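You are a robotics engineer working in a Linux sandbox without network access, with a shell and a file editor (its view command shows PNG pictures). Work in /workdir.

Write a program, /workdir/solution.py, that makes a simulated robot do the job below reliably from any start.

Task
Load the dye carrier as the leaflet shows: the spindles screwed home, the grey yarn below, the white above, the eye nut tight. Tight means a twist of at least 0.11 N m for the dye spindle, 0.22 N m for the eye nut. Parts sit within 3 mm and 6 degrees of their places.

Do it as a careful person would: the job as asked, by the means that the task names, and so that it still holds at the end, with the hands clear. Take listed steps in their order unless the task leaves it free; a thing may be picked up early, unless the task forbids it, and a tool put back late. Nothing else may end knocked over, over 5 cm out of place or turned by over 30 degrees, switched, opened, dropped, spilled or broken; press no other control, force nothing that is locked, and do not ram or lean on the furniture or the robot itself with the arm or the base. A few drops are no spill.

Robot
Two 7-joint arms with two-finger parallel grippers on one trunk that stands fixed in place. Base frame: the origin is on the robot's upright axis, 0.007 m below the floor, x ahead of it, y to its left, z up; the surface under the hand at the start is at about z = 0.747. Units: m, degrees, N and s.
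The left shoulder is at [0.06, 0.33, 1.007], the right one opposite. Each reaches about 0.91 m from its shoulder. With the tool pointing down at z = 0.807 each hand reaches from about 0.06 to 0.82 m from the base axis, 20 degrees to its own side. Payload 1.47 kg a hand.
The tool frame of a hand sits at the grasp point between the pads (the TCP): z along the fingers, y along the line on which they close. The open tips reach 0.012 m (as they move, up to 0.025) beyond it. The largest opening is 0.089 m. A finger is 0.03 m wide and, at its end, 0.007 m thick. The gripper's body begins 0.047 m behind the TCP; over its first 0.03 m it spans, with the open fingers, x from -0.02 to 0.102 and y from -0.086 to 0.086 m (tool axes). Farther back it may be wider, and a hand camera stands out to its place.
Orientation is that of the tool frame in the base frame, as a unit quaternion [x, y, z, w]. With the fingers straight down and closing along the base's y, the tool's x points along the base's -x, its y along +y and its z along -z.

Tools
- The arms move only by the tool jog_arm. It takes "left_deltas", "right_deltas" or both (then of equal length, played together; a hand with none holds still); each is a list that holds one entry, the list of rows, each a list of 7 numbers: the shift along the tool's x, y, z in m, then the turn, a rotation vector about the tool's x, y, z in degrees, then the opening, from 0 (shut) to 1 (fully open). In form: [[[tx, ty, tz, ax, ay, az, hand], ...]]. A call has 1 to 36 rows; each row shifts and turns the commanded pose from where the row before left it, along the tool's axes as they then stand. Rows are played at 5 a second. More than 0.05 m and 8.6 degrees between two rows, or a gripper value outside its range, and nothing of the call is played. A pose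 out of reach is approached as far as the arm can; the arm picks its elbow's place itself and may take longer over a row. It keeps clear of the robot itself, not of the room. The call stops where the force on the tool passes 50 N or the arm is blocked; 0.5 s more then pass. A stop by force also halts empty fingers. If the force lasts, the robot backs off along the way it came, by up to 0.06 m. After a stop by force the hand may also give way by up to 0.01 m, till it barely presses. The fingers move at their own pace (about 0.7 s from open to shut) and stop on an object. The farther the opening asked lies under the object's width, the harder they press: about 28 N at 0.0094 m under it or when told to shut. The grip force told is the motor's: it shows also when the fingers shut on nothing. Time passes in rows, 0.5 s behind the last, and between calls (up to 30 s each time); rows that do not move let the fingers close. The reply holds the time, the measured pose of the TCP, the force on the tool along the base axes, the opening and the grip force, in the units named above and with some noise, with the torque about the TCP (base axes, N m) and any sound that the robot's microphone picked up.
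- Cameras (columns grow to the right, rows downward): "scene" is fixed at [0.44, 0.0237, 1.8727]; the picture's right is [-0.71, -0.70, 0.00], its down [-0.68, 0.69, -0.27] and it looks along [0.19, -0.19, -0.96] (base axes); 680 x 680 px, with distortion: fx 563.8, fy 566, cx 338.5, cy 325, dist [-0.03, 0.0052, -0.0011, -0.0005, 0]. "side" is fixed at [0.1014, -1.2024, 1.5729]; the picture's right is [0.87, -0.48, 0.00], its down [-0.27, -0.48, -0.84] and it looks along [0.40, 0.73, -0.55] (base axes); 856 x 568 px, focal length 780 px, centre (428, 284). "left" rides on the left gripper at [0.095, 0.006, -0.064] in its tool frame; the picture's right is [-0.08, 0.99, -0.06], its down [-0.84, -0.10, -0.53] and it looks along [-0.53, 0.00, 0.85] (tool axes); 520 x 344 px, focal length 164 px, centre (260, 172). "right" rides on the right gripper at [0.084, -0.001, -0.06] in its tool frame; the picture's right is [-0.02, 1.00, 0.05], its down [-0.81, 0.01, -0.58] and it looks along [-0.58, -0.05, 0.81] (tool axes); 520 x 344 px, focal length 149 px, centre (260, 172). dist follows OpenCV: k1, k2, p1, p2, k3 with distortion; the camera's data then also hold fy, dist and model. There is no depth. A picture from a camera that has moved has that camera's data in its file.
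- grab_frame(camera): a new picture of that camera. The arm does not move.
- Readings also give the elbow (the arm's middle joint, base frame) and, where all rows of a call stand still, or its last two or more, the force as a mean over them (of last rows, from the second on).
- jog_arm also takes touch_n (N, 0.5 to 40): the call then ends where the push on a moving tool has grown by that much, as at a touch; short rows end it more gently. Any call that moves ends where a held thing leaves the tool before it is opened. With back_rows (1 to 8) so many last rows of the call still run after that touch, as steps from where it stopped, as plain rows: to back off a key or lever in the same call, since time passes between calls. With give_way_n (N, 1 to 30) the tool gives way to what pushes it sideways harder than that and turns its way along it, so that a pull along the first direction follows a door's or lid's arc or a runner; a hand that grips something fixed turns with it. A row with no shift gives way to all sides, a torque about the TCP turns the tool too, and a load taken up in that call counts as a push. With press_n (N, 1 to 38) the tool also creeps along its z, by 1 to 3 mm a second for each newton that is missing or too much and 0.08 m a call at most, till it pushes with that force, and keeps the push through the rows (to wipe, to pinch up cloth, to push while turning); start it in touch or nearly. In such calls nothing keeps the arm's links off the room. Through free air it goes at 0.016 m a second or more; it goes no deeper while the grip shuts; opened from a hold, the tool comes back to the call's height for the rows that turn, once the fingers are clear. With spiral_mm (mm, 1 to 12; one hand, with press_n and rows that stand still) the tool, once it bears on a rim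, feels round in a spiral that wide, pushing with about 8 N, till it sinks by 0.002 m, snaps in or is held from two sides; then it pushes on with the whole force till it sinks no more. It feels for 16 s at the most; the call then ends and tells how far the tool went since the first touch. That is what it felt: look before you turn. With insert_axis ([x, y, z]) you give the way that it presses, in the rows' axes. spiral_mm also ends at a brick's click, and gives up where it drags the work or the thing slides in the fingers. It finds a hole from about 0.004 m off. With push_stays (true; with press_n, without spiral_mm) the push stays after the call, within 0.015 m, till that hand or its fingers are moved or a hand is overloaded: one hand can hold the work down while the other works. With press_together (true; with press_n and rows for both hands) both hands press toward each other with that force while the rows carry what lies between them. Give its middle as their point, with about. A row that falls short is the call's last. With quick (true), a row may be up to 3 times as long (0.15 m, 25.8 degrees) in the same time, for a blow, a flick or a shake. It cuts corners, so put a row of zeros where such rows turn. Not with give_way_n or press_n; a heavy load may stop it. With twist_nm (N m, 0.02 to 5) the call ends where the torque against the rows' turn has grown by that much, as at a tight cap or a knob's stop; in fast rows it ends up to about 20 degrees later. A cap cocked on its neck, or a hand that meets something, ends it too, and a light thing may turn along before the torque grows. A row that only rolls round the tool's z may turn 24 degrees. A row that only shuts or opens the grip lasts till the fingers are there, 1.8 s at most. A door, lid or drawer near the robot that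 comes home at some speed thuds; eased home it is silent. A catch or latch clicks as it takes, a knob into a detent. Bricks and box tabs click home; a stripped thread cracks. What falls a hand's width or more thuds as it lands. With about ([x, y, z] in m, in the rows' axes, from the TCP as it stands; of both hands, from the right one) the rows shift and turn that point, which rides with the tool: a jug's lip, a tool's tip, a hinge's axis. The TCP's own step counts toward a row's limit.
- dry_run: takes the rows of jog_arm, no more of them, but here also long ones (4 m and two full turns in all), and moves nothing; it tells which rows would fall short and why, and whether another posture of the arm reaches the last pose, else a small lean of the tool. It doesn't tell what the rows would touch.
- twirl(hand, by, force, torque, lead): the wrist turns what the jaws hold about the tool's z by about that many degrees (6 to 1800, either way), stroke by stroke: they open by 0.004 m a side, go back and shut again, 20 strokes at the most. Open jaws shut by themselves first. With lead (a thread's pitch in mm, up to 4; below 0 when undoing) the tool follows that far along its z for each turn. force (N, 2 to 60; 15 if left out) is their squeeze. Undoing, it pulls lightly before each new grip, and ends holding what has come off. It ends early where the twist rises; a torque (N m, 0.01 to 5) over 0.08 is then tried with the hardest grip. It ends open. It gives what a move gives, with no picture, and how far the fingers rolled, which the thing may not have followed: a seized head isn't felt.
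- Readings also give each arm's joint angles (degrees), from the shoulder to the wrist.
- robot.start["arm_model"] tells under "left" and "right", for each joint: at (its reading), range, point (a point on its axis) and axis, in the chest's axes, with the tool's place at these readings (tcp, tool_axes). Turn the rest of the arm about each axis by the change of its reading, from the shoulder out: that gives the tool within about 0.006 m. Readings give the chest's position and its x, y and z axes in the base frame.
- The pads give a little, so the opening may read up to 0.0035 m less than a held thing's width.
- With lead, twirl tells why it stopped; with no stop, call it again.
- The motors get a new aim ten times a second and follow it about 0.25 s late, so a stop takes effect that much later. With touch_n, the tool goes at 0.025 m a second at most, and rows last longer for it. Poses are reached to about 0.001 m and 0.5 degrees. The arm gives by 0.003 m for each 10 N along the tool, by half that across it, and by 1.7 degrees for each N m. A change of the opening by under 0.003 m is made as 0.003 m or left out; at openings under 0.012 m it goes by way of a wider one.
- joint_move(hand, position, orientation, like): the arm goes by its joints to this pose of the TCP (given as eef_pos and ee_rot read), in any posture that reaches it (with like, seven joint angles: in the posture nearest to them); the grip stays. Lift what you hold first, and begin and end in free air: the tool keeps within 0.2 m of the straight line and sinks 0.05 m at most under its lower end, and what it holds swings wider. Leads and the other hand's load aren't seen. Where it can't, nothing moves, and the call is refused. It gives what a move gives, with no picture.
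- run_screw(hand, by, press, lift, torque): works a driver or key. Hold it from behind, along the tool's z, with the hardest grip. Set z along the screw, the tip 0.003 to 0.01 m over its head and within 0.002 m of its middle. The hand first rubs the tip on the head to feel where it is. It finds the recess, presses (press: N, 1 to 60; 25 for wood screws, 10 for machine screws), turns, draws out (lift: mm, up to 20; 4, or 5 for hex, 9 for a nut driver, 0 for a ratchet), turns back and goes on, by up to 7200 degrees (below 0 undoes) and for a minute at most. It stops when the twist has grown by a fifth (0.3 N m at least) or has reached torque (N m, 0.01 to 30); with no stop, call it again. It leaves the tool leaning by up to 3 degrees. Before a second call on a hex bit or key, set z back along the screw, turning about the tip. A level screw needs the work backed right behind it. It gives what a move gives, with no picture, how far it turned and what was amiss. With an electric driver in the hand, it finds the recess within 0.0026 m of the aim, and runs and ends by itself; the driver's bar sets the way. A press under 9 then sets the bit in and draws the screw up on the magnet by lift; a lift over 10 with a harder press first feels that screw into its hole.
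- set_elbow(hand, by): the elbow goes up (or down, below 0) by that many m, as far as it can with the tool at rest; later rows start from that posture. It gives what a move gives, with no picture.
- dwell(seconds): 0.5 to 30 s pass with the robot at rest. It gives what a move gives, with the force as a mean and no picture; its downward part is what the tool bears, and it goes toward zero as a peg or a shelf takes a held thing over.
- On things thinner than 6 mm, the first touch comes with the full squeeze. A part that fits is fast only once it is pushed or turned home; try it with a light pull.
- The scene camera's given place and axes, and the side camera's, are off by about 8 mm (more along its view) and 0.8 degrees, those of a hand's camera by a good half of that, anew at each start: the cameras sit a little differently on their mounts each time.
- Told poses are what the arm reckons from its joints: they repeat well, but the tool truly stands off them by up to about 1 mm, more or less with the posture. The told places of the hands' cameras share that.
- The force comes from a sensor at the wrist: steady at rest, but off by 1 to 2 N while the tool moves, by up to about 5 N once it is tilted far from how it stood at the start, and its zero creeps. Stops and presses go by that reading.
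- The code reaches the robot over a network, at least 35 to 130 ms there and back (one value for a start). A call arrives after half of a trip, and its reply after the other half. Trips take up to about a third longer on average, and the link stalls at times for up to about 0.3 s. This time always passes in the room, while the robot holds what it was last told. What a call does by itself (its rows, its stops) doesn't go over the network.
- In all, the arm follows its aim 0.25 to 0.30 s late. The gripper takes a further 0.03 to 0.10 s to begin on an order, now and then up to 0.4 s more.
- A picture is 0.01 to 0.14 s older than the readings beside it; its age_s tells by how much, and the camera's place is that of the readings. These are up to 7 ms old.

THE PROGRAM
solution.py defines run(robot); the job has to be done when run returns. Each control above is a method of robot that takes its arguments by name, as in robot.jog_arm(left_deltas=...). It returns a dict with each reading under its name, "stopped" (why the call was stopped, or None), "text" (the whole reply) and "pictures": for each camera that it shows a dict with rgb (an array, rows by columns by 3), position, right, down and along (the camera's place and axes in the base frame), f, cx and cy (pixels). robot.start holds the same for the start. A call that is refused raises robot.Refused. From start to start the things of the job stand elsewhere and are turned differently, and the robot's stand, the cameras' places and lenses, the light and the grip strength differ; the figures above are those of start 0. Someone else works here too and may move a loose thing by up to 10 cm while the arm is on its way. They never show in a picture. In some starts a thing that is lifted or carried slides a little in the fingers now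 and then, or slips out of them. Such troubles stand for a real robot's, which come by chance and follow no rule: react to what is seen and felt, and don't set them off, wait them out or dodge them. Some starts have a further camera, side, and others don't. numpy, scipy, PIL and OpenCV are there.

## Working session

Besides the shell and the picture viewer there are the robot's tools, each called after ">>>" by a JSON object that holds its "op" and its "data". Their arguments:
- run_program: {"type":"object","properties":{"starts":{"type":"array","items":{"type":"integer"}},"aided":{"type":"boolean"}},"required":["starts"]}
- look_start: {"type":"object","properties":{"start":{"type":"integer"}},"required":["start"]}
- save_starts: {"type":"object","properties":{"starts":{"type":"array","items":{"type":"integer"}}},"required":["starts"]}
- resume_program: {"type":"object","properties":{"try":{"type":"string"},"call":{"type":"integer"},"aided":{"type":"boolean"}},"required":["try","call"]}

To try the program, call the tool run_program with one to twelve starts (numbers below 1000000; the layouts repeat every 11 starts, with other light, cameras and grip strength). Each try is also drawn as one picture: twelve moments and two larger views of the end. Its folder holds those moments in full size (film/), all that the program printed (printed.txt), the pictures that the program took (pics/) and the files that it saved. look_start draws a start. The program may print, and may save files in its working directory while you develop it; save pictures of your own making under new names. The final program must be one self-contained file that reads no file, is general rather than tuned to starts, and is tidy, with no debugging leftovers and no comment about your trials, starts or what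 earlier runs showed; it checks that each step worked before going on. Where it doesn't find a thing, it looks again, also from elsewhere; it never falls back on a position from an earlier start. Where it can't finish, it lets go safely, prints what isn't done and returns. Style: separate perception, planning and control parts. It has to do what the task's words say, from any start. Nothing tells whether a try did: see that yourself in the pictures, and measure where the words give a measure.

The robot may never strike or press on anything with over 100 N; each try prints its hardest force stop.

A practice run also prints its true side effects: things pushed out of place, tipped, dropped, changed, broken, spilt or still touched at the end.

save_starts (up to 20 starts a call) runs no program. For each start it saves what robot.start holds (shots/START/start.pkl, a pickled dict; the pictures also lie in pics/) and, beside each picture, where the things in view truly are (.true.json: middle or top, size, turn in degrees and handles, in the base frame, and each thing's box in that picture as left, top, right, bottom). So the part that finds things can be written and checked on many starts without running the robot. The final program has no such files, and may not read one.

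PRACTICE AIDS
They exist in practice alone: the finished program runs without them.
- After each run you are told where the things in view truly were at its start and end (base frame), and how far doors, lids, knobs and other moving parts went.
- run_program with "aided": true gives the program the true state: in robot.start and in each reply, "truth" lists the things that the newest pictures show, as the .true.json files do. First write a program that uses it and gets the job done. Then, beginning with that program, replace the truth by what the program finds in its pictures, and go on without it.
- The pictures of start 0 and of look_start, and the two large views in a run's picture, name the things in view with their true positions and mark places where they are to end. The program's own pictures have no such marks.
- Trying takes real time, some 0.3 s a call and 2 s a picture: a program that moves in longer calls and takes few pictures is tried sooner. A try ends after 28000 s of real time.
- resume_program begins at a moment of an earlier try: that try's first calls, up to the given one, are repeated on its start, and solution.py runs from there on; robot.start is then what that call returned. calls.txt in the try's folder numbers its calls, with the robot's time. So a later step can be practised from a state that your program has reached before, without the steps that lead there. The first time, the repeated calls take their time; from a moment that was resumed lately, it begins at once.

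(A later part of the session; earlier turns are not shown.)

>>> {"op": "resume_program", "data": {"try": "029_start37", "call": 150, "aided": true}}

```text
start 37: the program ran to its end; ended at 913 s after 410 calls; force stops 0; side effects: none; picture: runs/033_start37/film.png
truly, at the start (base frame, m): carrier base middle [0.511, -0.063, 0.834], turned -97.0 degrees; grey trial package middle [0.724, 0.553, 0.77], turned -179.0 degrees; white trial package middle [0.35, -0.134, 0.77], turned -162.0 degrees; package spacer middle [0.521, -0.246, 0.753], turned 72.0 degrees; sealing cone middle [0.736, 0.429, 0.755], turned 51.0 degrees; grey trial package middle [0.356, -0.335, 0.77], turned 34.0 degrees; white trial package middle [0.557, 0.352, 0.77], turned -71.0 degrees; package spacer middle [0.542, 0.517, 0.753], turned 59.0 degrees; sealing cone middle [0.608, -0.218, 0.755], turned 108.0 degrees; grey trial package middle [0.728, 0.308, 0.77], turned 70.0 degrees; white trial package middle [0.723, -0.043, 0.77], turned 58.0 degrees; package spacer middle [0.721, -0.182, 0.753], turned -165.0 degrees; sealing cone middle [0.817, 0.068, 0.755], turned 18.0 degrees; star plate middle [0.714, -0.341, 0.765], turned -91.0 degrees; thick washer middle [0.887, 0.245, 0.752], turned 103.0 degrees; dye spindle middle [0.565, 0.118, 0.76], turned -77.0 degrees
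truly, at the end (base frame, m): carrier base middle [0.511, -0.063, 0.834], turned -97.0 degrees; grey trial package middle [0.724, 0.553, 0.77], turned -179.0 degrees; white trial package middle [0.489, -0.009, 0.859], turned -118.0 degrees; package spacer middle [0.489, -0.008, 0.833], turned 146.0 degrees; sealing cone middle [0.736, 0.429, 0.755], turned 51.0 degrees; grey trial package middle [0.489, -0.009, 0.807], turned 133.0 degrees; white trial package middle [0.557, 0.352, 0.77], turned -71.0 degrees; package spacer middle [0.542, 0.517, 0.753], turned 59.0 degrees; sealing cone middle [0.489, -0.008, 0.887], turned -177.0 degrees; grey trial package middle [0.728, 0.308, 0.77], turned 70.0 degrees; white trial package middle [0.723, -0.043, 0.77], turned 58.0 degrees; package spacer middle [0.721, -0.182, 0.753], turned -165.0 degrees; sealing cone middle [0.817, 0.068, 0.755], turned 18.0 degrees; star plate middle [0.505, -0.048, 0.896], turned 22.0 degrees; thick washer middle [0.511, -0.063, 0.902], turned 22.0 degrees; dye spindle middle [0.565, 0.118, 0.76], turned -77.0 degrees
Trouble: the sealing cone isn't down in its place.
```

```bash
cd /workdir && grep "CHECKP\|ease_on/feel\|thread_on/feel\|press_down/feel\|PEG\|SEATED" runs/033_start37/trace.txt | grep -v "PIC" | sed 's/ T [-0-9. ]* w .*q7 [^ ]*//; s/_th2.//;s/thread_on.//; s/stopped in row.*: //' | cut -c1-110 | head -70; grep -A6 "SEE.*star" runs/033_start37/trace.txt | sed 's/ T [-0-9. ]* w / w /' | cut -c1-170 | head -7
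```

```text
CHECKPOINT 152 step 0 grey package
167 306.1 r ease_on/feel 0.4904 -0.0089 0.945 F -1.1 1.3 -0.7 
168 309.9 r ease_on/feel 0.4898 -0.0088 0.8699 F -1.9 2.5 2.0 
   SEATED False
   PEG grey package -0.004 sc 0.89 true [-0.6, -0.3, 0.2]
CHECKPOINT 171 step 1 package spacer
251 418.7 r ease_on/feel 0.4893 -0.0096 0.933 F 0.3 0.5 0.5  TOUCH
256 425.6 r ease_on/feel 0.4924 -0.0094 0.9329 F -0.1 0.3 1.0  TOUCH
260 432.5 r ease_on/feel 0.4909 -0.0068 0.9284 F -0.3 0.7 0.2  TOUCH
261 434.8 r ease_on/feel 0.4902 -0.0062 0.9246 F -1.3 -0.1 -0.4  TOUCH
262 436.2 r ease_on/feel 0.4904 -0.0049 0.9247 F -2.6 0.9 3.2 
263 437.3 r ease_on/feel 0.4897 -0.005 0.9212 F -0.3 0.5 0.6  TOUCH
   SEATED False
   PEG package spacer 0.0678 sc 0.86 true [-0.5, 3.4, 70.0]
269 444.6 r stack/press_down/feel 0.49 -0.0091 0.9391 F -0.2 0.7 0.2  TOUCH
   PEG package spacer -0.0 sc 0.92 true [-1.5, 1.2, -0.0]
CHECKPOINT 273 step 2 white package
287 469.9 r ease_on/feel 0.4891 -0.0116 0.9546 F -0.1 0.4 1.0  TOUCH
291 477.1 r ease_on/feel 0.4924 -0.0112 0.9546 F -0.2 0.6 0.8  TOUCH
295 485.2 r ease_on/feel 0.4899 -0.0083 0.9458 F -0.5 1.6 -0.3 
296 488.2 r ease_on/feel 0.4895 -0.0084 0.888 F -0.9 1.1 0.6 
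297 489.6 r feel 0.4897 -0.0084 0.8853 F -0.8 1.2 1.0  TOUCH
   SEATED True
   PEG white package -0.006 sc 0.69 true [-0.3, 0.2, -0.2]
CHECKPOINT 300 step 3 sealing cone
351 562.0 r ease_on/feel 0.4893 -0.0063 0.9272 F 0.5 2.5 -0.7  TOUCH
352 564.0 r ease_on/feel 0.4896 -0.0064 0.9233 F 0.0 1.1 0.1 
353 565.0 r ease_on/feel 0.4895 -0.0065 0.9218 F -0.4 0.8 0.1  TOUCH
   SEATED False
   PEG sealing cone 0.0157 sc 0.76 true [-0.3, 1.8, 16.8]
359 573.0 r stack/press_down/feel 0.4901 -0.0077 0.936 F -0.1 0.5 0.2  TOUCH
   PEG sealing cone 0.0137 sc 0.85 true [-1.7, 1.4, 16.8]
   PEG sealing cone 0.0098 sc 0.89 true [-2.3, 3.8, 16.8]
384 626.7 r stack/press_down/feel 0.49 -0.0081 0.9331 F 0.1 1.1 0.0  TOUCH
   PEG sealing cone -0.0021 sc 0.84 true [-1.4, 0.4, -0.2]
CHECKPOINT 388 step 4 star plate
403 656.5 r ease_on/feel 0.4924 -0.0858 0.9301 F 0.1 0.7 -1.1 
404 657.7 r ease_on/feel 0.4927 -0.0855 0.9156 F -0.2 0.8 -1.3 
405 659.4 r feel 0.4927 -0.0854 0.9128 F -0.5 0.4 0.3  TOUCH
   SEATED True
   PEG star plate 0.0019 sc 0.87 true [-7.3, 13.7, -1.2]
415 672.0 r persist/press_down/feel 0.5126 -0.0613 0.9232 F -0.3 0.6 0.8  TOUCH
CHECKPOINT 416 step 5 thick washer
471 756.2 l ease_on/feel 0.5099 -0.0647 0.9456 F -0.4 0.4 -0.5  TOUCH
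475 763.5 l ease_on/feel 0.5099 -0.0653 0.9455 F -0.5 0.8 -0.5  TOUCH
476 765.1 l ease_on/feel 0.5099 -0.0653 0.9455 F -0.6 0.5 -0.3  TOUCH
480 772.6 l ease_on/feel 0.5106 -0.0641 0.9454 F -0.7 0.5 -0.6  TOUCH
484 780.0 l ease_on/feel 0.5109 -0.065 0.9455 F -0.4 0.4 -0.3  TOUCH
485 781.6 l ease_on/feel 0.5109 -0.065 0.9455 F -0.3 0.3 -0.3  TOUCH
493 793.1 l ease_on/feel 0.51 -0.0641 0.9455 F -0.6 0.5 -0.5  TOUCH
497 800.6 l ease_on/feel 0.5103 -0.0634 0.9455 F -0.7 0.4 -0.5  TOUCH
498 802.2 l ease_on/feel 0.5103 -0.0634 0.9455 F -0.6 0.4 -0.4  TOUCH
502 809.4 l ease_on/feel 0.5094 -0.0635 0.9456 F -0.7 0.4 -1.0  TOUCH
506 816.7 l ease_on/feel 0.5095 -0.0639 0.9452 F -0.7 0.7 -0.4  TOUCH
507 818.2 l ease_on/feel 0.5095 -0.0639 0.9452 F -0.7 0.6 -0.5  TOUCH
511 825.3 l ease_on/feel 0.5088 -0.0646 0.9456 F -0.6 0.4 -0.5  TOUCH
515 832.6 l ease_on/feel 0.5088 -0.0647 0.9455 F -0.8 0.6 -0.7  TOUCH
516 834.2 l ease_on/feel 0.5088 -0.0647 0.9455 F -0.7 0.8 -0.2  TOUCH
520 841.3 l ease_on/feel 0.509 -0.0651 0.9454 F -1.0 0.6 -0.6  TOUCH
524 848.7 l ease_on/feel 0.5093 -0.0656 0.9454 F -0.8 0.8 -0.3  TOUCH
525 850.2 l ease_on/feel 0.5093 -0.0656 0.9454 F -0.8 0.6 -0.4  TOUCH
529 857.3 l ease_on/feel 0.5104 -0.0654 0.9452 F -0.6 0.6 -0.6  TOUCH
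533 864.8 l ease_on/feel 0.5102 -0.0654 0.9455 F -0.9 0.6 -0.1  TOUCH
534 866.4 l ease_on/feel 0.5102 -0.0654 0.9455 F -0.7 0.6 -0.4  TOUCH
538 873.4 l ease_on/feel 0.5119 -0.0639 0.9453 F -0.9 0.8 -0.7  TOUCH
542 880.8 l ease_on/feel 0.5117 -0.0644 0.9454 F -0.9 0.7 -0.4  TOUCH
543 882.3 l ease_on/feel 0.5117 -0.0644 0.9454 F -0.6 0.5 -0.6  TOUCH
547 890.5 l ease_on/feel 0.511 -0.0629 0.9373 F -0.8 0.9 -1.5 
548 891.6 l ease_on/feel 0.5111 -0.063 0.9281 F -0.9 0.9 -1.5 
549 893.3 l feel 0.5114 -0.0629 0.9251 F -0.8 1.1 -0.7  TOUCH
   SEE True star plate m=[0.6999, -0.3404, 0.7653] yaw=-0.2 z=[0.0, 0.0, 1.0] s=0.9512 sc=0.84 moved [-0.6, 0.9, -0.7] err [-14.1, 0.6, 0.3]
391 636.9 r pick/descend/move 0.6846 -0.314 0.8413 F 0.0 0.7 0.3 w 0.0437 q7 60.6 
392 639.6 r pick/descend/feel 0.6847 -0.314 0.7912 F 0.1 0.6 0.2 w 0.0437 q7 60.4 
393 641.4 r pick/descend/feel 0.6847 -0.3141 0.7816 F 0.0 0.6 -0.1 w 0.0437 q7 60.4 
394 642.6 r pick/grip/shuts_on 0.6846 -0.3142 0.7816 F -0.1 0.7 0.1 w 0.0167 q7 60.4 
395 PIC 23 right pick/note_load/look
   LOAD star plate d [0.3, 0.0, -2.2] rot 0.1 sc=0.94 TRUE [7.5, -12.2, 0.3]
```

```bash
cd /workdir && wc -l src/* && cat go build.sh && cat src/90_load.py
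```

```text
    18 src/00_head.py
   108 src/10_geometry.py
   280 src/20_shapes.py
   266 src/30_vision.py
   403 src/40_survey.py
   177 src/50_arm.py
   511 src/60_plan.py
   254 src/70_hand.py
   337 src/80_job.py
   308 src/90_load.py
  2662 total
#!/bin/bash
# go "python options" : dev build
cd /workdir; echo "$1" > /tmp/o.py; ./build.sh dev/spy.py /tmp/o.py && python3 -m py_compile solution.py
#!/bin/bash
# usage: build.sh [extra dev files...]  -> dev/lib.py (clean) and solution.py (clean + extras)
cd /workdir
python3 - "$@" <<'P'
import glob,sys
s='\n\n\n'.join(open(f).read().strip('\n') for f in sorted(glob.glob('src/*.py')))+'\n'
open('dev/lib.py','w').write(s)
open('solution.py','w').write(s+''.join('\n\n'+open(f).read() for f in sys.argv[1:]))
P
# ======================================================================================================================
# Control: loading the carrier
# ======================================================================================================================

STACK = (GREY, SPACER, WHITE, CONE)
SPINDLE_TWIST, NUT_TWIST = 0.2, 0.34
ATTEMPTS = 6


def search_offsets(step):
    """Level offsets at which to try a fit: none, then two widening rounds."""
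    return [np.zeros(3), *(step * heading(np.arange(0, 360, 60))), *(2 * step * heading(np.arange(15, 360, 36)))]


class Job(Workshop):
    """The steps of the leaflet.  Each of them can be begun anew after a mishap."""

    def steps(self):
        """What each step achieves, its method and its arguments."""
        steps = [("the table's height felt", self.touch_table), ("the base within reach", self.bring_base)]
        for number, seat in enumerate(SEATS, 1):
            steps += [(f"spindle {number} started", self.start_screw, SPINDLE, seat + SPINDLE_FOOT * Z, BOSS_TOP),
                      (f"spindle {number} screwed home", self.run_spindle_down),
                      (f"spindle {number} tight", self.tighten_spindle)]
        height = SPINDLE_FOOT + COLLAR_TOP
        for kind in STACK:
            steps += [(f"{kind.name} {number} on", self.stack, kind, seat + height * Z)
                      for number, seat in enumerate(SEATS, 1)]
            height += kind.shape.height
        height = POST_SHOULDER
        for kind in (STAR, WASHER):
            steps.append((f"{kind.name} on", self.stack, kind, height * Z))
            height += kind.shape.height
        return steps + [("eye nut started", self.start_screw, NUT, height * Z, POST_TOP),
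                        ("eye nut tight", self.tighten_nut)]

    def part_at(self, kind, place, yaw=0.0):
        """A part at a place of the kit's drawing, in the base's frame."""
        return Thing(kind, Pose(self.scene.scale * place, rotation(yaw * Z)), self.scene.scale)

    def check_base(self, view, held=None):
        if not self.scene.read_base(view, held):
            raise Mishap("the base isn't where it was")

    def bring_over(self, hand, place, lowest_foot, entry):
        """Holds the load over its place and looks at both.

        Gives the pose that the load has to have with its foot at the height `entry`, and the ways in which it may sit.
        """
        scene, kind = self.scene, hand.load.kind
        yaws = SEAT_BEARINGS if kind is STAR else range(0, 360, 10)
        targets = [(0, (scene.base.pose @ self.part_at(kind, place, yaw).pose).at_height(lowest_foot)) for yaw in yaws]
        if kind in (SPINDLE, NUT):
            targets = self.planner.wound_back(hand.arm, hand.load, targets)
        cloud, lift = self.planner.cloud(), entry - lowest_foot + 0.035
        cloud = cloud[(cloud[:, 2] > lowest_foot + 0.002) & (norm(level(cloud - scene.base.point(place))) > 0.012)]
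        plan = self.planner.placing(hand.arm, hand.load, hand.width, targets, lift, hand.posture, cloud)
        if plan is None:
            raise Mishap(f"the {hand.side} hand can't bring the {kind.name} to its place")
        target = scene.base.pose.inverse() @ plan.option
        self.travel(hand, plan.posture)
        view = hand.look()
        loads = hand.follow_load(view)
        hand.load = loads[0]
        self.check_base(view, hand.held)
        return (scene.base.pose @ target).at_height(entry), loads

    @staticmethod
    def poise(hand, load, target):
        """Holds the load, taken to sit thus, just over a pose; gives the tool's height with the load at that pose."""
        hand.load, pose = load, target @ load.pose.inverse()
        hand.move(pose.shifted(0.018 * Z))
        hand.settle(pose.shifted(0.009 * Z))
        return pose.p[2]

    # Threads

    def start_screw(self, kind, place, thread_top):
        """Sets a spindle or the nut on its thread and turns it till it holds against a light pull."""
        hand = self.fetch(kind)
        top = self.scene.base.point(thread_top * Z)[2]
        target, loads = self.bring_over(hand, place, top, top)
        for offset, load in product(search_offsets(0.0015)[:7], loads):
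            entry = self.poise(hand, load, target.shifted(offset))
            began = hand.posture
            if hand.feel(hand.aim.at_height(entry - 0.012), 3, CREEP):
                hand.turn(min(hand.arm.roll_room(began)[1] - 3, 300), hand.held.pose.p, press_n=5, twist_nm=0.15)
                if hand.is_held_fast():
                    hand.load = None
                    self.scene.mounted.append(self.part_at(kind, place))
                    return
            hand.move(hand.aim.at_height(entry + 0.02))
            hand.roll(hand.arm.roll_sign * (began[6] - hand.posture[6]))
        raise Mishap(f"the thread of the {kind.name} didn't catch")

    def reach_top(self, top, tips, width, opening):
        """Has a hand stand over the point `top` with its open tips at the height `tips`; gives the hand."""
        for hand in self.hands:
            if norm(level(hand.pose.p - top)) < 0.008:
                hand.open(opening)
                hand.move(Pose(level(top) + hand.pose.p[2] * Z, axes(-Z, hand.aim.x)))
                return hand
        hand = self.hand_of(min(self.planner.workers, key=lambda arm: norm(top - arm.shoulder)))
        local = self.scene.base.pose.local(top)
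        pose = Pose(level(top) + (tips + finger_tip(width)) * Z, axes(-Z, top - hand.arm.shoulder))
        self.check_base(self.look_from(hand, hand.arm.posture(pose.at_height(top[2] + 0.07))))
        pose = pose.shifted(level(self.scene.base.pose.apply(local) - top))
        hand.open(opening)
        hand.settle(pose.at_height(top[2] + 0.04))
        if hand.feel(hand.aim.at_height(pose.p[2]), 4):
            raise Mishap(f"the {hand.side} fingers came down on something")
        return hand

    def check_height(self, hand, part):
        """Lifts the open hand off a screwed part and feels whether the part's top is where it belongs."""
        top = part.pose.p + part.height * Z
        hand.move(hand.aim.at_height(top[2] + 0.045))
        rise = self.touch(hand, top, 0.014) - top[2]
        if rise > 0.003:
            raise Mishap(f"the {part.kind.name} stands {rise * 1000:.0f} mm too high")

    def run_spindle_down(self):
        spindle = self.scene.on_base[-1]
        top, width = spindle.point(SPINDLE_LENGTH * Z), 2 * ROD_RADIUS * spindle.scale
        hand = self.reach_top(top, top[2] - 0.032, width, width + 0.012)
        left, stops = 360 * STUD_LENGTH * spindle.scale / THREAD_PITCH, 0
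        while left > 0 and stops < 2:
            hand.roll(hand.arm.roll_room(hand.posture)[0] + 3)
            began = hand.posture
            hand.grip(width)
            stopped = hand.roll(hand.arm.roll_room(began)[1] - 3, THREAD_PITCH, twist_nm=0.07)
            turned = abs(hand.posture[6] - began[6])
            left -= max(turned, 40)
            stops = stops + 1 if stopped and turned < 14 else 0
            hand.open(width + 0.012)
        self.check_height(hand, spindle)

    def tighten_spindle(self):
        """The thin rod slips in the pads before it is tight, so the last twist is given at the collar."""
        scene, spindle = self.scene, self.scene.on_base[-1]
        for arc in (30, 18):
            plan = self.make_room(lambda planner: planner.tightening(spindle, arc), spindle.pose.p)
            if plan is not None:
                break
        else:
            raise Mishap("there is no room to take the spindle by its collar")
        hand, grasp, planned = self.hand_of(plan.arm), plan.option, scene.base.pose
        hand.open(grasp.opening)
        self.travel(hand, plan.posture)
        self.check_base(hand.look())
        grasp, spindle = replace(grasp, pose=scene.base.pose @ planned.inverse() @ grasp.pose), scene.on_base[-1]
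        hand.move(grasp.hover)
        if hand.feel(grasp.pose, 5) and hand.pose.gap(grasp.pose)[0] > 0.003:
            raise Mishap("the hand met something on its way to the collar")
        start = hand.aim
        for _ in range(12):
            tight = hand.wrench(spindle.pose.p, grasp.width, SPINDLE_TWIST, arc, 2)
            hand.open(grasp.opening)
            hand.move(start)
            if tight:
                break
        else:
            raise Mishap("the spindle doesn't come tight")
        hand.move(grasp.hover, speed=0.08)

    def take_eye(self, hand, width, opening):
        """Grips the nut's eye by its flat sides, whichever way it faces."""
        for _ in range(2):
            if hand.shuts_on(width):
                return
            hand.open(opening)
            hand.roll(60 if hand.arm.roll_room(hand.posture)[1] > 60 else -120)
        hand.grip(width)

    def tighten_nut(self):
        nut = self.scene.on_base[-1]
        width, opening = 2 * EYE_WIRE * nut.scale, 2 * nut.radius + 0.01
        tips = self.scene.base.point((POST_TOP + NUT_BODY) * Z)[2]
        hand = self.reach_top(nut.pose.p + (nut.height + 0.015) * Z, tips, width, opening)
        for _ in range(26):
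            if hand.arm.roll_room(hand.posture)[0] < -180:
                hand.roll(-180)
            self.take_eye(hand, width, opening)
            stopped = hand.roll(min(180, hand.arm.roll_room(hand.posture)[1]), THREAD_PITCH, 12, twist_nm=0.1)
            hand.open(opening)
            arc = min(30, hand.arm.roll_room(hand.posture)[1])
            tight = stopped and hand.wrench(nut.pose.p, width, NUT_TWIST, arc, 1)
            hand.open(opening)
            if tight:
                return self.check_height(hand, nut)
        raise Mishap("the eye nut doesn't come tight")

    # Rings

    def stack(self, kind, place):
        """Sees to it that a part sits on its spindle or on the post.  After a mishap it may be there already."""
        part = self.part_at(kind, place)
        rise = self.inspect(part) if self.lacks(kind) else None
        if rise is None:
            hand = self.fetch(kind)
            seated = self.thread_on(hand, place)
            rise = self.scene.height_on_peg(hand.look(), part)
            if rise is None:
                rise = self.inspect(part)
            elif seated:
                rise = 0
        if rise is not None and rise > 0.005:
            self.press_down(kind, place)
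            rise = self.inspect(part)
        if rise is None or rise > 0.009:
            raise Mishap(f"the {kind.name} isn't down in its place")
        self.scene.mounted.append(part)

    def peg_top(self, kind, place):
        return self.scene.base.point(level(place) + (SPINDLE_FOOT + SPINDLE_LENGTH if kind in STACK else POST_TOP) * Z)

    def thread_on(self, hand, place):
        """Puts the held part over its peg, and lets go as low as the peg allows, which comes up against the palm.

        A thin ring that has tilted in the pads binds on the peg, and is let go there.
        Tells whether the part was felt to touch down in its place.
        """
        kind = hand.load.kind
        seat, top = self.scene.base.point(place)[2], self.peg_top(kind, place)[2]
        depth = min(top - seat, (hand.pose.p - hand.held.pose.p)[2] + PALM - 0.006)
        least_depth = 0.007 if kind in (SPACER, CONE, WASHER) else min(0.02, top - seat - 0.008)
        target, loads = self.bring_over(hand, place, top - depth, top)
        for offset, load in product(search_offsets(0.0025 if kind in STACK else 0.001), loads):
            entry = self.poise(hand, load, target.shifted(offset))
            touched = self.ease_on(hand, entry, depth, least_depth)
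            if entry - hand.pose.p[2] >= least_depth:
                break
            hand.move(hand.aim.at_height(entry + 0.012), speed=SLOW)
        else:
            raise Mishap(f"the {kind.name} doesn't go on")
        if not touched and depth == top - seat:
            touched = hand.feel(hand.aim.at_height(entry - depth - 0.003), 3, CREEP)
        seated = touched and hand.held.foot < seat + 0.0025
        hand.open(hand.width + 0.012)
        hand.move(hand.aim.at_height(entry + 0.04))
        return seated

    @staticmethod
    def ease_on(hand, entry, depth, least_depth):
        """Lowers the load, which gives way to the peg's taper and is pushed anew while it gains ground there.

        Tells whether it was held up.
        """
        force = 8 if hand.load.kind.shape is PACKAGE else 4.5
        for _ in range(6):
            before = hand.pose
            touched = (hand.feel(hand.aim.at_height(entry - 0.009), force, CREEP / 2, give_way_n=1.5)
                       or hand.feel(hand.aim.at_height(entry - depth + 0.002), 5, give_way_n=1.5))
            if not 0.002 < entry - hand.pose.p[2] < least_depth or hand.pose.gap(before)[0] < 0.0002:
                break
        return touched

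    def press_down(self, kind, place):
        """Levels a part that hangs cocked on its peg: the finger tips come down on it at both sides of the peg."""
        top = self.peg_top(kind, place)
        opening = 2 * (ROD_RADIUS if kind in STACK else STUD_RADIUS) + 0.007
        hand = self.reach_top(top + kind.shape.height * Z, top[2] + kind.shape.height + 0.015, opening, opening)
        above = hand.aim
        hand.feel(above.at_height(top[2] - 0.032 + finger_tip(opening)), 6, 2 * CREEP)
        hand.move(above)

    def inspect(self, part):
        """How far above its place a part sits, as seen from the side, or None if it isn't there."""
        base = self.scene.base
        middle = base.pose.apply(part.middle)
        workers = sorted(map(self.hand_of, self.planner.workers), key=self.is_parked)
        for turn, hand in product((0, 40, -40, 80, -80, 130, -130, 180), workers):
            yaw = bearing(middle - base.middle) + turn
            posture = self.planner.viewing(hand.arm, middle + 0.1 * heading(yaw), 0, yaw, 0.12)
            if posture is not None:
                view = self.look_from(hand, posture)
                self.check_base(view)
                return self.scene.height_on_peg(view, part)
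        raise Mishap(f"there is no view of the place of the {part.kind.name}")

    # The whole

    def persist(self, method, *arguments):
        """Does a step, with a fresh look at everything after each mishap; tells whether it was done."""
        for attempt in range(ATTEMPTS):
            try:
                if attempt:
                    self.withdraw()
                if attempt or self.scene.base is None:
                    self.survey()
                if self.scene.base_measured and not self.planner.workers:
                    self.bring_base()
                method(*arguments)
                return True
            except Mishap as mishap:
                print(f"Trouble: {mishap}.")
        return False

    def run(self):
        steps = self.steps()
        while steps and self.persist(*steps[0][1:]):
            steps.pop(0)
        self.persist(self.withdraw)
        print("Not done: " + ", ".join(step[0] for step in steps) + "." if steps else "The carrier is loaded.")


def run(robot):
    Job(robot).run()
```

```bash
cd /workdir && cat src/70_hand.py src/80_job.py
```

```text
# ======================================================================================================================
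# Control: one hand
# ======================================================================================================================

ROW_TIME = 0.2
MOST_ROWS = 36
TURN_PER_ROW = 8.4
ROLL_PER_ROW = 23.5
FAST, SLOW, CREEP = 0.15, 0.025, 0.008


class Mishap(Exception):
    """A step didn't go as it should have."""


class Refusal(Mishap):
    """The robot refused a call, and nothing moved."""


class Link:
    """The robot's controls, and its latest readings."""

    def __init__(self, robot):
        self.robot, self.readings = robot, robot.start

    def call(self, control, **arguments):
        try:
            reply = getattr(self.robot, control)(**arguments)
        except self.robot.Refused as refusal:
            raise Refusal(f"{control} was refused: {refusal}") from refusal
        if "left_eef_pos" in reply:
            self.readings = reply
        return reply

    def picture(self, camera):
        return self.call("grab_frame", camera=camera)["pictures"][camera]


class Hand:
    """Moves one hand and checks the outcome.

    `aim` is the pose last commanded, from which the next rows go on.  `load` is what it holds, in the tool's frame.
    """

    def __init__(self, side, link):
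        self.side, self.link = side, link
        self.arm = Arm(side, link.robot.start)
        self.aim, self.opening = self.pose, self.width
        self.load, self.load_width, self.load_look = None, 0.0, None
        self.mount, self.calibrated, self.table_tone = Pose(), False, None

    def reading(self, name):
        return np.array(self.link.readings[f"{self.side}_{name}"])

    @property
    def pose(self):
        return Pose(self.reading("eef_pos"), Rotation.from_quat(self.reading("ee_rot")).as_matrix())

    @property
    def posture(self):
        return self.reading("joint angles")

    @property
    def width(self):
        return float(self.reading("width"))

    @property
    def force(self):
        return self.reading("wrist_force")

    @property
    def held(self):
        return self.load.at(self.pose @ self.load.pose)

    @property
    def bulk(self):
        """Points on the arm, the gripper and its load."""
        held = [self.held.skin] if self.load else []
        return np.vstack([self.arm.limbs(self.posture), self.pose.apply(self.arm.skin(self.width)), *held])

    def look(self):
        """A picture from the hand's camera, with the gripper as a blind."""
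        hulls = np.array([Box(low, high).hulls[0] for low, high in gripper_boxes(self.width)])
        blinds = placed_hulls(hulls, self.pose, grown=0.001 if self.calibrated else 0.005)
        view = View(self.link.picture(self.side), self.mount, blinds, self.table_tone)
        if self.table_tone is None:
            self.table_tone = view.table_tone = view.tone_at(TABLE_MIDDLE)
        return view

    def check_load(self):
        if self.load is not None and self.width < self.load_width - 0.006:
            name, self.load = self.load.kind.name, None
            raise Mishap(f"the {name} slipped out of the {self.side} hand")

    def check_arrival(self, stopped, tolerance=0.004):
        distance, angle = self.pose.gap(self.aim)
        if stopped or distance > tolerance or angle > 3:
            self.aim = self.pose
            raise Mishap(f"the {self.side} hand " + (f"was stopped: {stopped}" if stopped else "fell short of its aim"))

    def next_row(self, pose):
        """The row that takes the aim on to a pose.  The aim keeps account of how the robot rounds it."""
        step = self.aim.inverse() @ pose
        shift, turn = np.round(step.p, 4), np.round(rotation_vector(step.R), 2)
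        self.aim = self.aim @ Pose(shift, rotation(turn))
        return [float(number) for number in (*shift, *turn, min(self.opening / FULL_WIDTH, 1))]

    def play(self, poses, **options):
        """Plays one row for each pose; gives the reason for a stop, if there was one."""
        for first in range(0, len(poses), MOST_ROWS):
            path = [self.aim, *poses[first:first + MOST_ROWS]]
            rows = [self.next_row(pose) for pose in path[1:]]
            reply = self.link.call("jog_arm", **{f"{self.side}_deltas": [rows]}, **options)
            if "give_way_n" in options or reply["stopped"] and "touch_n" not in options:
                self.aim = self.pose
            elif reply["stopped"]:
                way = unit(path[-1].p - path[0].p)
                self.aim = min(path, key=lambda pose: norm(pose.p - self.pose.p))
                self.aim = self.aim.shifted(way * ((self.pose.p - self.aim.p) @ way))
            elif "press_n" in options:
                self.aim = self.aim.at_height(self.pose.p[2])
            self.check_load()
            if reply["stopped"]:
                return reply["stopped"]
        return None

    def line(self, poses, speed):
        """Poses a row apart on straight lines from the aim through these."""
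        path = []
        for before, after in zip([self.aim, *poses], poses):
            distance, angle = before.gap(after)
            count = int(np.ceil(max(distance / (speed * ROW_TIME), angle / TURN_PER_ROW, 1)))
            path += [before.toward(after, (k + 1) / count) for k in range(count)]
        return path

    def move(self, *poses, speed=FAST, tolerance=0.004):
        stopped = self.play(self.line(poses, speed))
        if not stopped and self.pose.gap(self.aim)[0] > 0.0015 and norm(self.force) < 4:
            self.aim = self.pose
            stopped = self.play(self.line(poses[-1:], SLOW))
        self.check_arrival(stopped, tolerance)

    def settle(self, pose):
        """Goes to a pose, and nudges the aim till the tool stands right over or under it."""
        self.move(pose)
        for _ in range(4):
            error = level(pose.p - self.pose.p)
            if norm(error) < 0.0006:
                break
            self.play([self.aim.shifted(0.6 * error)])

    def feel(self, pose, force=3.0, speed=SLOW, **options):
        """Goes toward a pose till something is touched; tells whether it was."""
        idle = self.force
        if self.play(self.line([pose], speed), touch_n=force, **options):
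            return True
        if self.pose.gap(self.aim)[0] > 0.002 and norm(self.force - idle) > 2.5:
            self.aim = self.pose
            return True
        self.check_arrival(None)
        return False

    def is_held_fast(self):
        """Whether the tool stays where it is under a light upward pull."""
        height = self.pose.p[2]
        self.play(self.line([self.aim.shifted(0.009 * Z)], CREEP), touch_n=8)
        return self.pose.p[2] < height + 0.002

    def turn(self, angle, axis, lead=0.0, rate=TURN_PER_ROW, **options):
        """Turns clockwise, seen from above, about the upright through `axis`, sinking by `lead` in each full turn."""
        return self.play([self.aim.turned(rotation(-done * Z), axis).shifted(-lead * done / 360 * Z)
                          for done in spaced(0, angle, rate)[1:]], **options)

    def roll(self, angle, lead=0.0, rate=ROLL_PER_ROW, **options):
        """Rolls about the tool's own z, which may go faster than other turns."""
        return self.play([self.aim @ Pose(lead * done / 360 * Z, rotation(done * Z))
                          for done in spaced(0, angle, rate)[1:]], **options)

    def twist(self, axis, rest=0.0):
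        """The clockwise twist that the sensor reads about the upright through a point, after a rest if asked."""
        if rest:
            self.link.call("dwell", seconds=rest)
        return (self.reading("wrist_torque") + np.cross(self.pose.p - axis, self.force))[2]

    def wrench(self, axis, width, torque, arc, step):
        """Grips, and turns step by step till the twist, read at rest, is this torque; tells whether it came to that."""
        idle = self.twist(axis, 1.0)
        self.grip(width)
        for _ in range(int(arc / step)):
            self.turn(step, axis)
            if self.twist(axis) - idle > torque and self.twist(axis, 1.0) - idle > torque:
                return True
        return False

    def joint_move(self, posture):
        """Goes to a posture in one leg; tells whether the robot agreed to."""
        pose = self.arm.pose(posture)
        try:
            reply = self.link.call("joint_move", hand=self.side, position=pose.p.tolist(), like=posture.tolist(),
                                   orientation=Rotation.from_matrix(pose.R).as_quat().tolist())
        except Refusal:
            return False
        self.aim = pose
        self.check_load()
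        self.check_arrival(reply["stopped"], 0.008)
        return True

    def swing(self, posture, splits=4):
        """Goes to a posture by the joints, in legs short enough for the robot to accept."""
        first = self.posture
        if np.abs(posture - first).max() < 0.3 or self.arm.keeps_near_line(first, posture) and self.joint_move(posture):
            return
        if splits:
            self.swing((first + posture) / 2, splits - 1)
            self.swing(posture, splits - 1)
        elif self.feel(self.arm.pose(posture), 8):
            raise Mishap(f"the {self.side} hand met something on its way")

    def open(self, width):
        self.load = None
        width = min(width, FULL_WIDTH)
        if abs(width - self.opening) > 0.001:
            self.opening = width
            self.play([self.aim])

    def shuts_on(self, width):
        """Shuts the fingers hard; tells whether there is something of this width between them."""
        self.opening = width - 0.014 if width > 0.027 else 0.0
        self.play([self.aim])
        self.load_width = self.width
        return abs(self.width + 0.001 - width) < 0.005

    def grip(self, width):
        if not self.shuts_on(width):
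            raise Mishap(f"the {self.side} hand shut to {self.width * 1000:.0f} mm, not on {width * 1000:.0f} mm")

    def hold(self, thing):
        """Notes that this thing is between the pads, which have centred it."""
        load = self.pose.inverse() @ thing.pose
        load = load.turned(swing(load.z, load.z * (1, 0, 1)), np.zeros(3))
        self.load = thing.at(load.shifted(-load.p[1] * Y))

    def note_load(self):
        """Notes how the load looks now, so that even a small slide shows later."""
        self.load_look = read_load(self.look(), self.load, self.pose)

    def follow_load(self, view):
        """The ways in which the load may sit, the likelier first: as it was taken, and as it seems to have slid."""
        before, seen = self.load_look, read_load(view, self.load_look, self.pose)
        if norm(seen.skin - before.skin).max() < 0.0015:
            return [self.load]
        slid = self.load.at(seen.pose @ before.pose.inverse() @ self.load.pose)
        unmoved = fit([view], before.at(self.pose @ before.pose), Slack((0.0003, 0, 0.0003)), (1.5, 1.5), self.pose.R)
        return [slid, self.load] if seen.score > max(unmoved.score + 0.2, 0.6) else [self.load, slid]
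# ======================================================================================================================
# Control: both hands at the table
# ======================================================================================================================

MOUNT_SLACK = (0.004, 0.004, 0.01, 0.5, 0.5, 0.5)
CALIBRATION_VIEWS = ((0, -140, 0.15), (0, -50, 0.2), (30, 0, 0.17), (0, 50, 0.14), (0, 140, 0.19))


class Workshop:
    """Both hands at the table: looking, fetching and laying down."""

    def __init__(self, robot):
        self.link = Link(robot)
        self.hands = [Hand(side, self.link) for side in ("left", "right")]
        self.arms = [hand.arm for hand in self.hands]
        self.scene = Scene()
        self.planner = Planner(self.scene, self.arms, failed=[])
        self.place_of_trouble = TABLE_MIDDLE.mean(0)

    def hand_of(self, arm):
        return self.hands[self.arms.index(arm)]

    def other(self, hand):
        return self.hands[1 - self.hands.index(hand)]

    # Getting about

    def travel(self, hand, posture, alone=True):
        """Swings a hand to a posture.  Unless the two work together, the other one gets out of the way first."""
        if posture is None:
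            raise Mishap(f"the {hand.side} arm doesn't reach")
        if alone:
            self.park(self.other(hand))
        cloud = np.vstack([self.planner.cloud(), self.other(hand).bulk])
        route = Router(hand.arm, hand.width, hand.load, cloud, self.scene.table).route(hand.posture, posture)
        if route is None:
            raise Mishap(f"the {hand.side} arm has no clear way")
        for waypoint in route:
            hand.swing(waypoint)

    def is_parked(self, hand):
        return hand.pose.gap(hand.arm.pose(PARKED))[0] < 0.03

    def park(self, hand):
        if not self.is_parked(hand):
            self.travel(hand, PARKED, alone=False)

    def let_go(self, hand):
        """Frees a hand, wherever it is, and draws it back.  What it holds is laid down, unless that is stuck fast."""
        self.place_of_trouble, hand.aim = hand.pose.p, hand.pose
        if hand.load is not None:
            base, held = self.scene.base, hand.held
            rise = base.foot + base.height + 0.03 - held.foot if held.is_near(base) else 0.02
            if rise <= 0 or not hand.play(hand.line([hand.aim.shifted(rise * Z)], SLOW), touch_n=12):
                return self.lay_down(hand)
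        hand.open(max(hand.opening, hand.width + 0.012))
        hand.play(hand.line([hand.aim.shifted(0.07 * unit(0.5 * Z - hand.aim.z))], SLOW), touch_n=12)
        self.park(hand)

    def withdraw(self):
        """Brings both hands, empty, out of the way."""
        for hand in sorted(self.hands, key=lambda hand: (hand.load is not None, -abs(hand.pose.p[1]))):
            if not self.is_parked(hand):
                self.let_go(hand)
                self.park(hand)

    # Looking and measuring

    def survey(self):
        for hand in sorted(self.hands, key=lambda hand: -abs(hand.pose.p[1])):
            self.park(hand)
        view = View(self.link.picture("scene"))
        view.table_tone = view.tone_at(TABLE_MIDDLE)
        self.scene.read_overhead(view)
        if self.scene.base is None:
            raise Mishap("the base isn't to be seen")

    def look_from(self, hand, posture):
        hand.open(FULL_WIDTH)
        self.travel(hand, posture)
        return hand.look()

    def lacks(self, kind):
        return len(self.scene.parts(kind)) < len(self.scene.wanted([kind]))

    def find(self, kind):
        """The loose parts of a kind.  If one is lacking, it is sought from above, then with the hands' cameras."""
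        if self.lacks(kind):
            self.survey()
        for arm, posture in self.planner.lookouts(self.place_of_trouble) if self.lacks(kind) else ():
            self.scene.seek(self.look_from(self.hand_of(arm), posture), kind)
            if not self.lacks(kind):
                break
        if not self.scene.parts(kind):
            raise Mishap(f"no {kind.name} is to be seen")
        return self.scene.parts(kind)

    def touch(self, hand, point, doubt):
        """The height of the surface at a point, which may be `doubt` off, as felt with the shut finger tips."""
        tips = point + finger_tip(0) * Z
        above = tips + (doubt + 0.05) * Z
        if norm(level(hand.pose.p - point)) > 0.006:
            self.travel(hand, hand.arm.posture(Pose(above, axes(-Z, point - hand.arm.shoulder))))
        hand.open(0.0)
        pose = Pose(tips, axes(-Z, hand.aim.x))
        hand.move(pose.shifted(doubt * Z))
        if doubt > 0.02 and hand.feel(pose.shifted(-doubt * Z)):
            hand.move(hand.aim.shifted(0.003 * Z))
        if not hand.feel(hand.aim.shifted(-min(2 * doubt, 0.04) * Z), speed=CREEP):
            raise Mishap(f"the {hand.side} fingers felt nothing where something should be")
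        height = hand.pose.p[2] - finger_tip(0)
        hand.move(pose.at_height(above[2]))
        return height

    def touch_table(self):
        """Feels the table at bare places, till two of them agree on its height."""
        heights, felt = [], []
        while len(heights) < 2 or heights[1] - heights[0] > 0.003:
            places = [(cost + 4 * norm(place - (0.5, 0, place[2])), place, hand) for hand in self.hands
                      for cost, place in self.planner.free_places(0.045, [hand.arm], felt)]
            if not places:
                raise Mishap("there is no bare place at which to touch the table")
            _, place, hand = min(places, key=lambda entry: entry[0])
            heights = sorted([*heights, self.touch(hand, place, 0.04)])
            felt.append((place, place, 0.03))
        self.scene.set_table(np.mean(heights[:2]))

    def look_at_base(self):
        """Finds the base with the nearer hand's camera."""
        base = self.scene.base
        hand = min(self.hands, key=lambda hand: norm(base.pose.p - hand.arm.shoulder))
        outward = bearing(base.pose.p - hand.arm.shoulder)
        for lean, turn in product((15, 30), (0, 60, -60)):
            posture = self.planner.viewing(hand.arm, base.middle, lean, outward + turn, 0.18)
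            if posture is not None and self.scene.read_close(self.look_from(hand, posture), base, 0.05):
                return
        raise Mishap("the base isn't where it was")

    def calibrate(self, hand):
        """Looks at the base from all sides, which tells both how the camera sits and where the base stands.

        The first hand to do so also feels how high the post is, and so how large the kit.
        """
        scene, base = self.scene, self.scene.base
        outward = bearing(base.pose.p - hand.arm.shoulder)
        postures = [self.planner.viewing(hand.arm, base.middle, lean, outward + turn, distance)
                    for lean, turn, distance in CALIBRATION_VIEWS]
        views = [self.look_from(hand, posture) for posture in postures if posture is not None]
        slack = Slack((0.01, 0.01, 0), (0, 0, 5), 0.02, MOUNT_SLACK)
        found = scene.locate(views[0], base, 0.03, 0.05) if len(views) > 2 else None
        found = found and fit(views, found, slack, (9, 7, 5, 3, 2))
        if found is None or found.score < 0.6:
            raise Mishap(f"the base doesn't show clearly to the {hand.side} camera")
        base.pose = found.pose
        if not scene.base_measured:
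            scale = (self.touch(hand, found.point(POST_TOP * Z), 0.012) - scene.table) / POST_TOP
            if abs(scale - found.scale) > 0.04:
                raise Mishap("the post isn't as high as it looks")
            scene.set_scale(scale)
        base.pose = fit(views, base, replace(slack, scale=0), (5, 3, 2, 1.5, 1.5)).pose
        hand.mount, hand.calibrated, scene.base_measured = views[0].mount, True, True

    # Making ready

    def bring_base(self):
        """Slides the base to where the arms reach all of it, and measures it there."""
        for _ in range(6):
            self.look_at_base()
            way, blockers = self.planner.base_way()
            if norm(way[-1] - way[0]) < 0.025 and self.planner.workers:
                break
            strips = [(a, b, self.scene.base.radius + 0.02) for a, b in zip(way, way[1:])]
            for thing in blockers:
                self.shift(thing, strips)
            self.slide_base(way[1], strips)
        if not self.planner.workers:
            raise Mishap("the base is out of reach")
        for hand in map(self.hand_of, self.planner.workers):
            if not hand.calibrated:
                self.calibrate(hand)

    def slide_base(self, goal, keep_clear):
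        base = self.scene.base
        plan = self.make_room(lambda planner: planner.sliding(goal), base.pose.p, keep_clear)
        if plan is None:
            raise Mishap("there is no room to take hold of the base")
        hand, grasp = self.hand_of(plan.arm), plan.option
        hand.open(grasp.opening)
        self.travel(hand, plan.posture)
        if hand.feel(grasp.pose, 5):
            raise Mishap("the hand met something on its way to the post")
        self.scene.forget_survey(base)
        hand.grip(grasp.width)
        stopped = hand.play(hand.line([grasp.pose.shifted(level(goal - base.pose.p))], SLOW))
        base.pose = base.pose.shifted(level(hand.pose.p - grasp.pose.p))
        if stopped:
            raise Mishap("the base doesn't slide")
        hand.open(grasp.opening)
        hand.aim = hand.pose
        hand.move(replace(grasp, pose=hand.aim).hover, speed=0.08)

    def make_room(self, planning, point, keep_clear=(), staying=()):
        """What planning(planner) gives, once the loose parts that stand in its way have been moved off the point."""
        plan = planning(self.planner)
        blockers = self.planner.blockers(planning, point, staying) if plan is None else []
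        for thing in blockers:
            self.shift(thing, [*keep_clear, (point, point, norm(thing.middle - point) + 0.05)], staying)
        return planning(self.planner) if blockers else plan

    # Taking and laying down

    def pick(self, thing, plan, square):
        """Looks at a thing from above, takes it and lifts it.  Gives the hand, or None if the look showed no way."""
        hand = self.hand_of(plan.arm)
        for _ in range(4):
            view = self.look_from(hand, plan.posture)
            if not self.scene.read_close(view, thing, 0.005 if hand.calibrated else 0.02):
                raise Mishap(f"the {thing.kind.name} isn't where it was")
            for kind in filter(self.lacks, PARTS):
                self.scene.seek(view, kind)
            if square and hand.arm not in self.planner.takers(thing):
                return None
            plan = self.planner.grasp(thing, [hand.arm], square, hand.posture)
            if plan is None:
                return None
            distance, angle = hand.pose.gap(plan.option.hover)
            if distance < 0.03 and angle < 25 and np.abs(plan.posture - hand.posture).max() < 40:
                break
        else:
            self.travel(hand, plan.posture)
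        grasp = plan.option
        self.planner.failed.append(grasp)
        self.descend(hand, grasp, thing.foot)
        hand.grip(grasp.width)
        self.planner.failed.clear()
        hand.hold(thing)
        self.scene.take(thing)
        if square and thing.stands:
            hand.note_load()
        hand.move(hand.aim.shifted(0.015 * Z), grasp.hover, speed=0.08)
        return hand

    @staticmethod
    def descend(hand, grasp, floor):
        """Brings the open fingers down round a thing.  If they belong just over its floor, they feel for that first."""
        hand.opening = grasp.opening
        hand.move(grasp.hover, grasp.pose.toward(grasp.hover, 0.7))
        near = grasp.pose.shifted(0.003 * Z)
        grounded = lowest(gripper_boxes(grasp.width), grasp.pose) < floor + 2 * FLOOR_GAP
        if hand.feel(near if grounded else grasp.pose, 4) and hand.pose.gap(grasp.pose)[0] > 0.002:
            raise Mishap(f"the {hand.side} fingers came down on something")
        swing_down = (finger_tip(grasp.width) - finger_tip(hand.width)) * -grasp.pose.z[2]
        if grounded and hand.feel(grasp.pose.shifted(-(swing_down + 0.005) * Z), 3, CREEP):
            hand.move(grasp.pose.at_height(hand.pose.p[2] + swing_down + FLOOR_GAP))

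    def lay_down(self, hand, keep_clear=()):
        """Lays what a hand holds on a free place of the table."""
        for _ in range(3):
            plans = (self.planner.setting_down(hand.arm, hand.posture, hand.load, hand.width, keep_clear, share)
                     for share in (1, 0.6, 0))
            plan = next(filter(None, plans), None)
            if plan is None:
                break
            pose, thing = plan.option @ hand.load.pose.inverse(), hand.load.at(plan.option)
            self.travel(hand, plan.posture)
            hand.move(pose.shifted(0.055 * Z))
            if not hand.feel(pose.shifted(0.003 * Z)):
                hand.feel(pose.shifted(-0.006 * Z), speed=CREEP)
            if hand.pose.p[2] < pose.p[2] + 0.012:
                self.scene.loose.append(thing)
                hand.open(hand.width + 0.012)
                hand.move(hand.aim.shifted(HOVER * unit(Z - 2 * pose.z)), speed=0.1)
                return
            hand.move(pose.shifted(HOVER * Z))
            hand.load = read_load(hand.look(), hand.load, hand.pose)
            keep_clear = [*keep_clear, (thing.middle, thing.middle, thing.extent + 0.05)]
        raise Mishap(f"there is no place for the {hand.load.kind.name}")

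    def shift(self, thing, keep_clear=(), staying=()):
        """Moves a thing, unless that has been done, to a free place where it can be taken squarely."""
        for _ in range(3):
            if thing not in self.scene.loose:
                return
            plan = self.make_room(lambda planner: planner.grasp(thing, self.arms, False),
                                  thing.middle, keep_clear, [*staying, thing])
            if plan is None:
                break
            hand = self.pick(thing, plan, False)
            if hand is not None:
                return self.lay_down(hand, keep_clear)
        raise Mishap(f"there is no way to take the {thing.kind.name}")

    def fetch(self, kind):
        """Has a worker hold a part of this kind upright and from above; gives the hand.

        A part that has come to lie on the base goes first.
        """
        planner, base = self.planner, self.scene.base
        for _ in range(6):
            parts = self.find(kind)
            parts = [thing for thing in parts if norm(level(thing.middle - base.middle)) < base.radius + 0.01] or parts
            plans = [(planner.grasp(thing, planner.takers(thing), True), thing) for thing in parts]
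            plans = [(plan.cost + self.is_parked(self.hand_of(plan.arm)), plan, thing) for plan, thing in plans if plan]
            if not plans:
                self.shift(next((thing for thing in parts if planner.grasp(thing, self.arms, False)), parts[0]))
                continue
            _, plan, thing = min(plans, key=lambda entry: entry[0])
            hand = self.pick(thing, plan, True)
            if hand is not None:
                return hand if thing.stands else self.pass_over(hand)
        raise Mishap(f"there is no way to take a {kind.name}")

    def pass_over(self, giver):
        """One hand turns its load upright, and the other takes it from above; gives that hand."""
        taker = self.other(giver)
        plan = self.planner.passing(giver.arm, giver.posture, giver.load, giver.width, taker.arm)
        if plan is None:
            raise Mishap(f"there is no room to pass the {giver.load.kind.name} on")
        posture, hold = plan.option
        self.travel(giver, posture)
        giver.load = read_load(giver.look(), giver.load, giver.pose)
        taker.open(hold.opening)
        self.travel(taker, plan.posture, alone=False)
        giver.check_load()
        thing = giver.held
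        pose = thing.pose @ hold.pose
        taker.move(pose.shifted(-0.045 * pose.z))
        if taker.feel(pose, 3):
            raise Mishap(f"the {taker.side} fingers came down on something")
        taker.grip(hold.width)
        giver.open(giver.width + 0.02)
        taker.hold(thing)
        giver.move(giver.aim.shifted(-0.06 * giver.aim.z))
        self.park(giver)
        taker.check_load()
        taker.note_load()
        return taker
```

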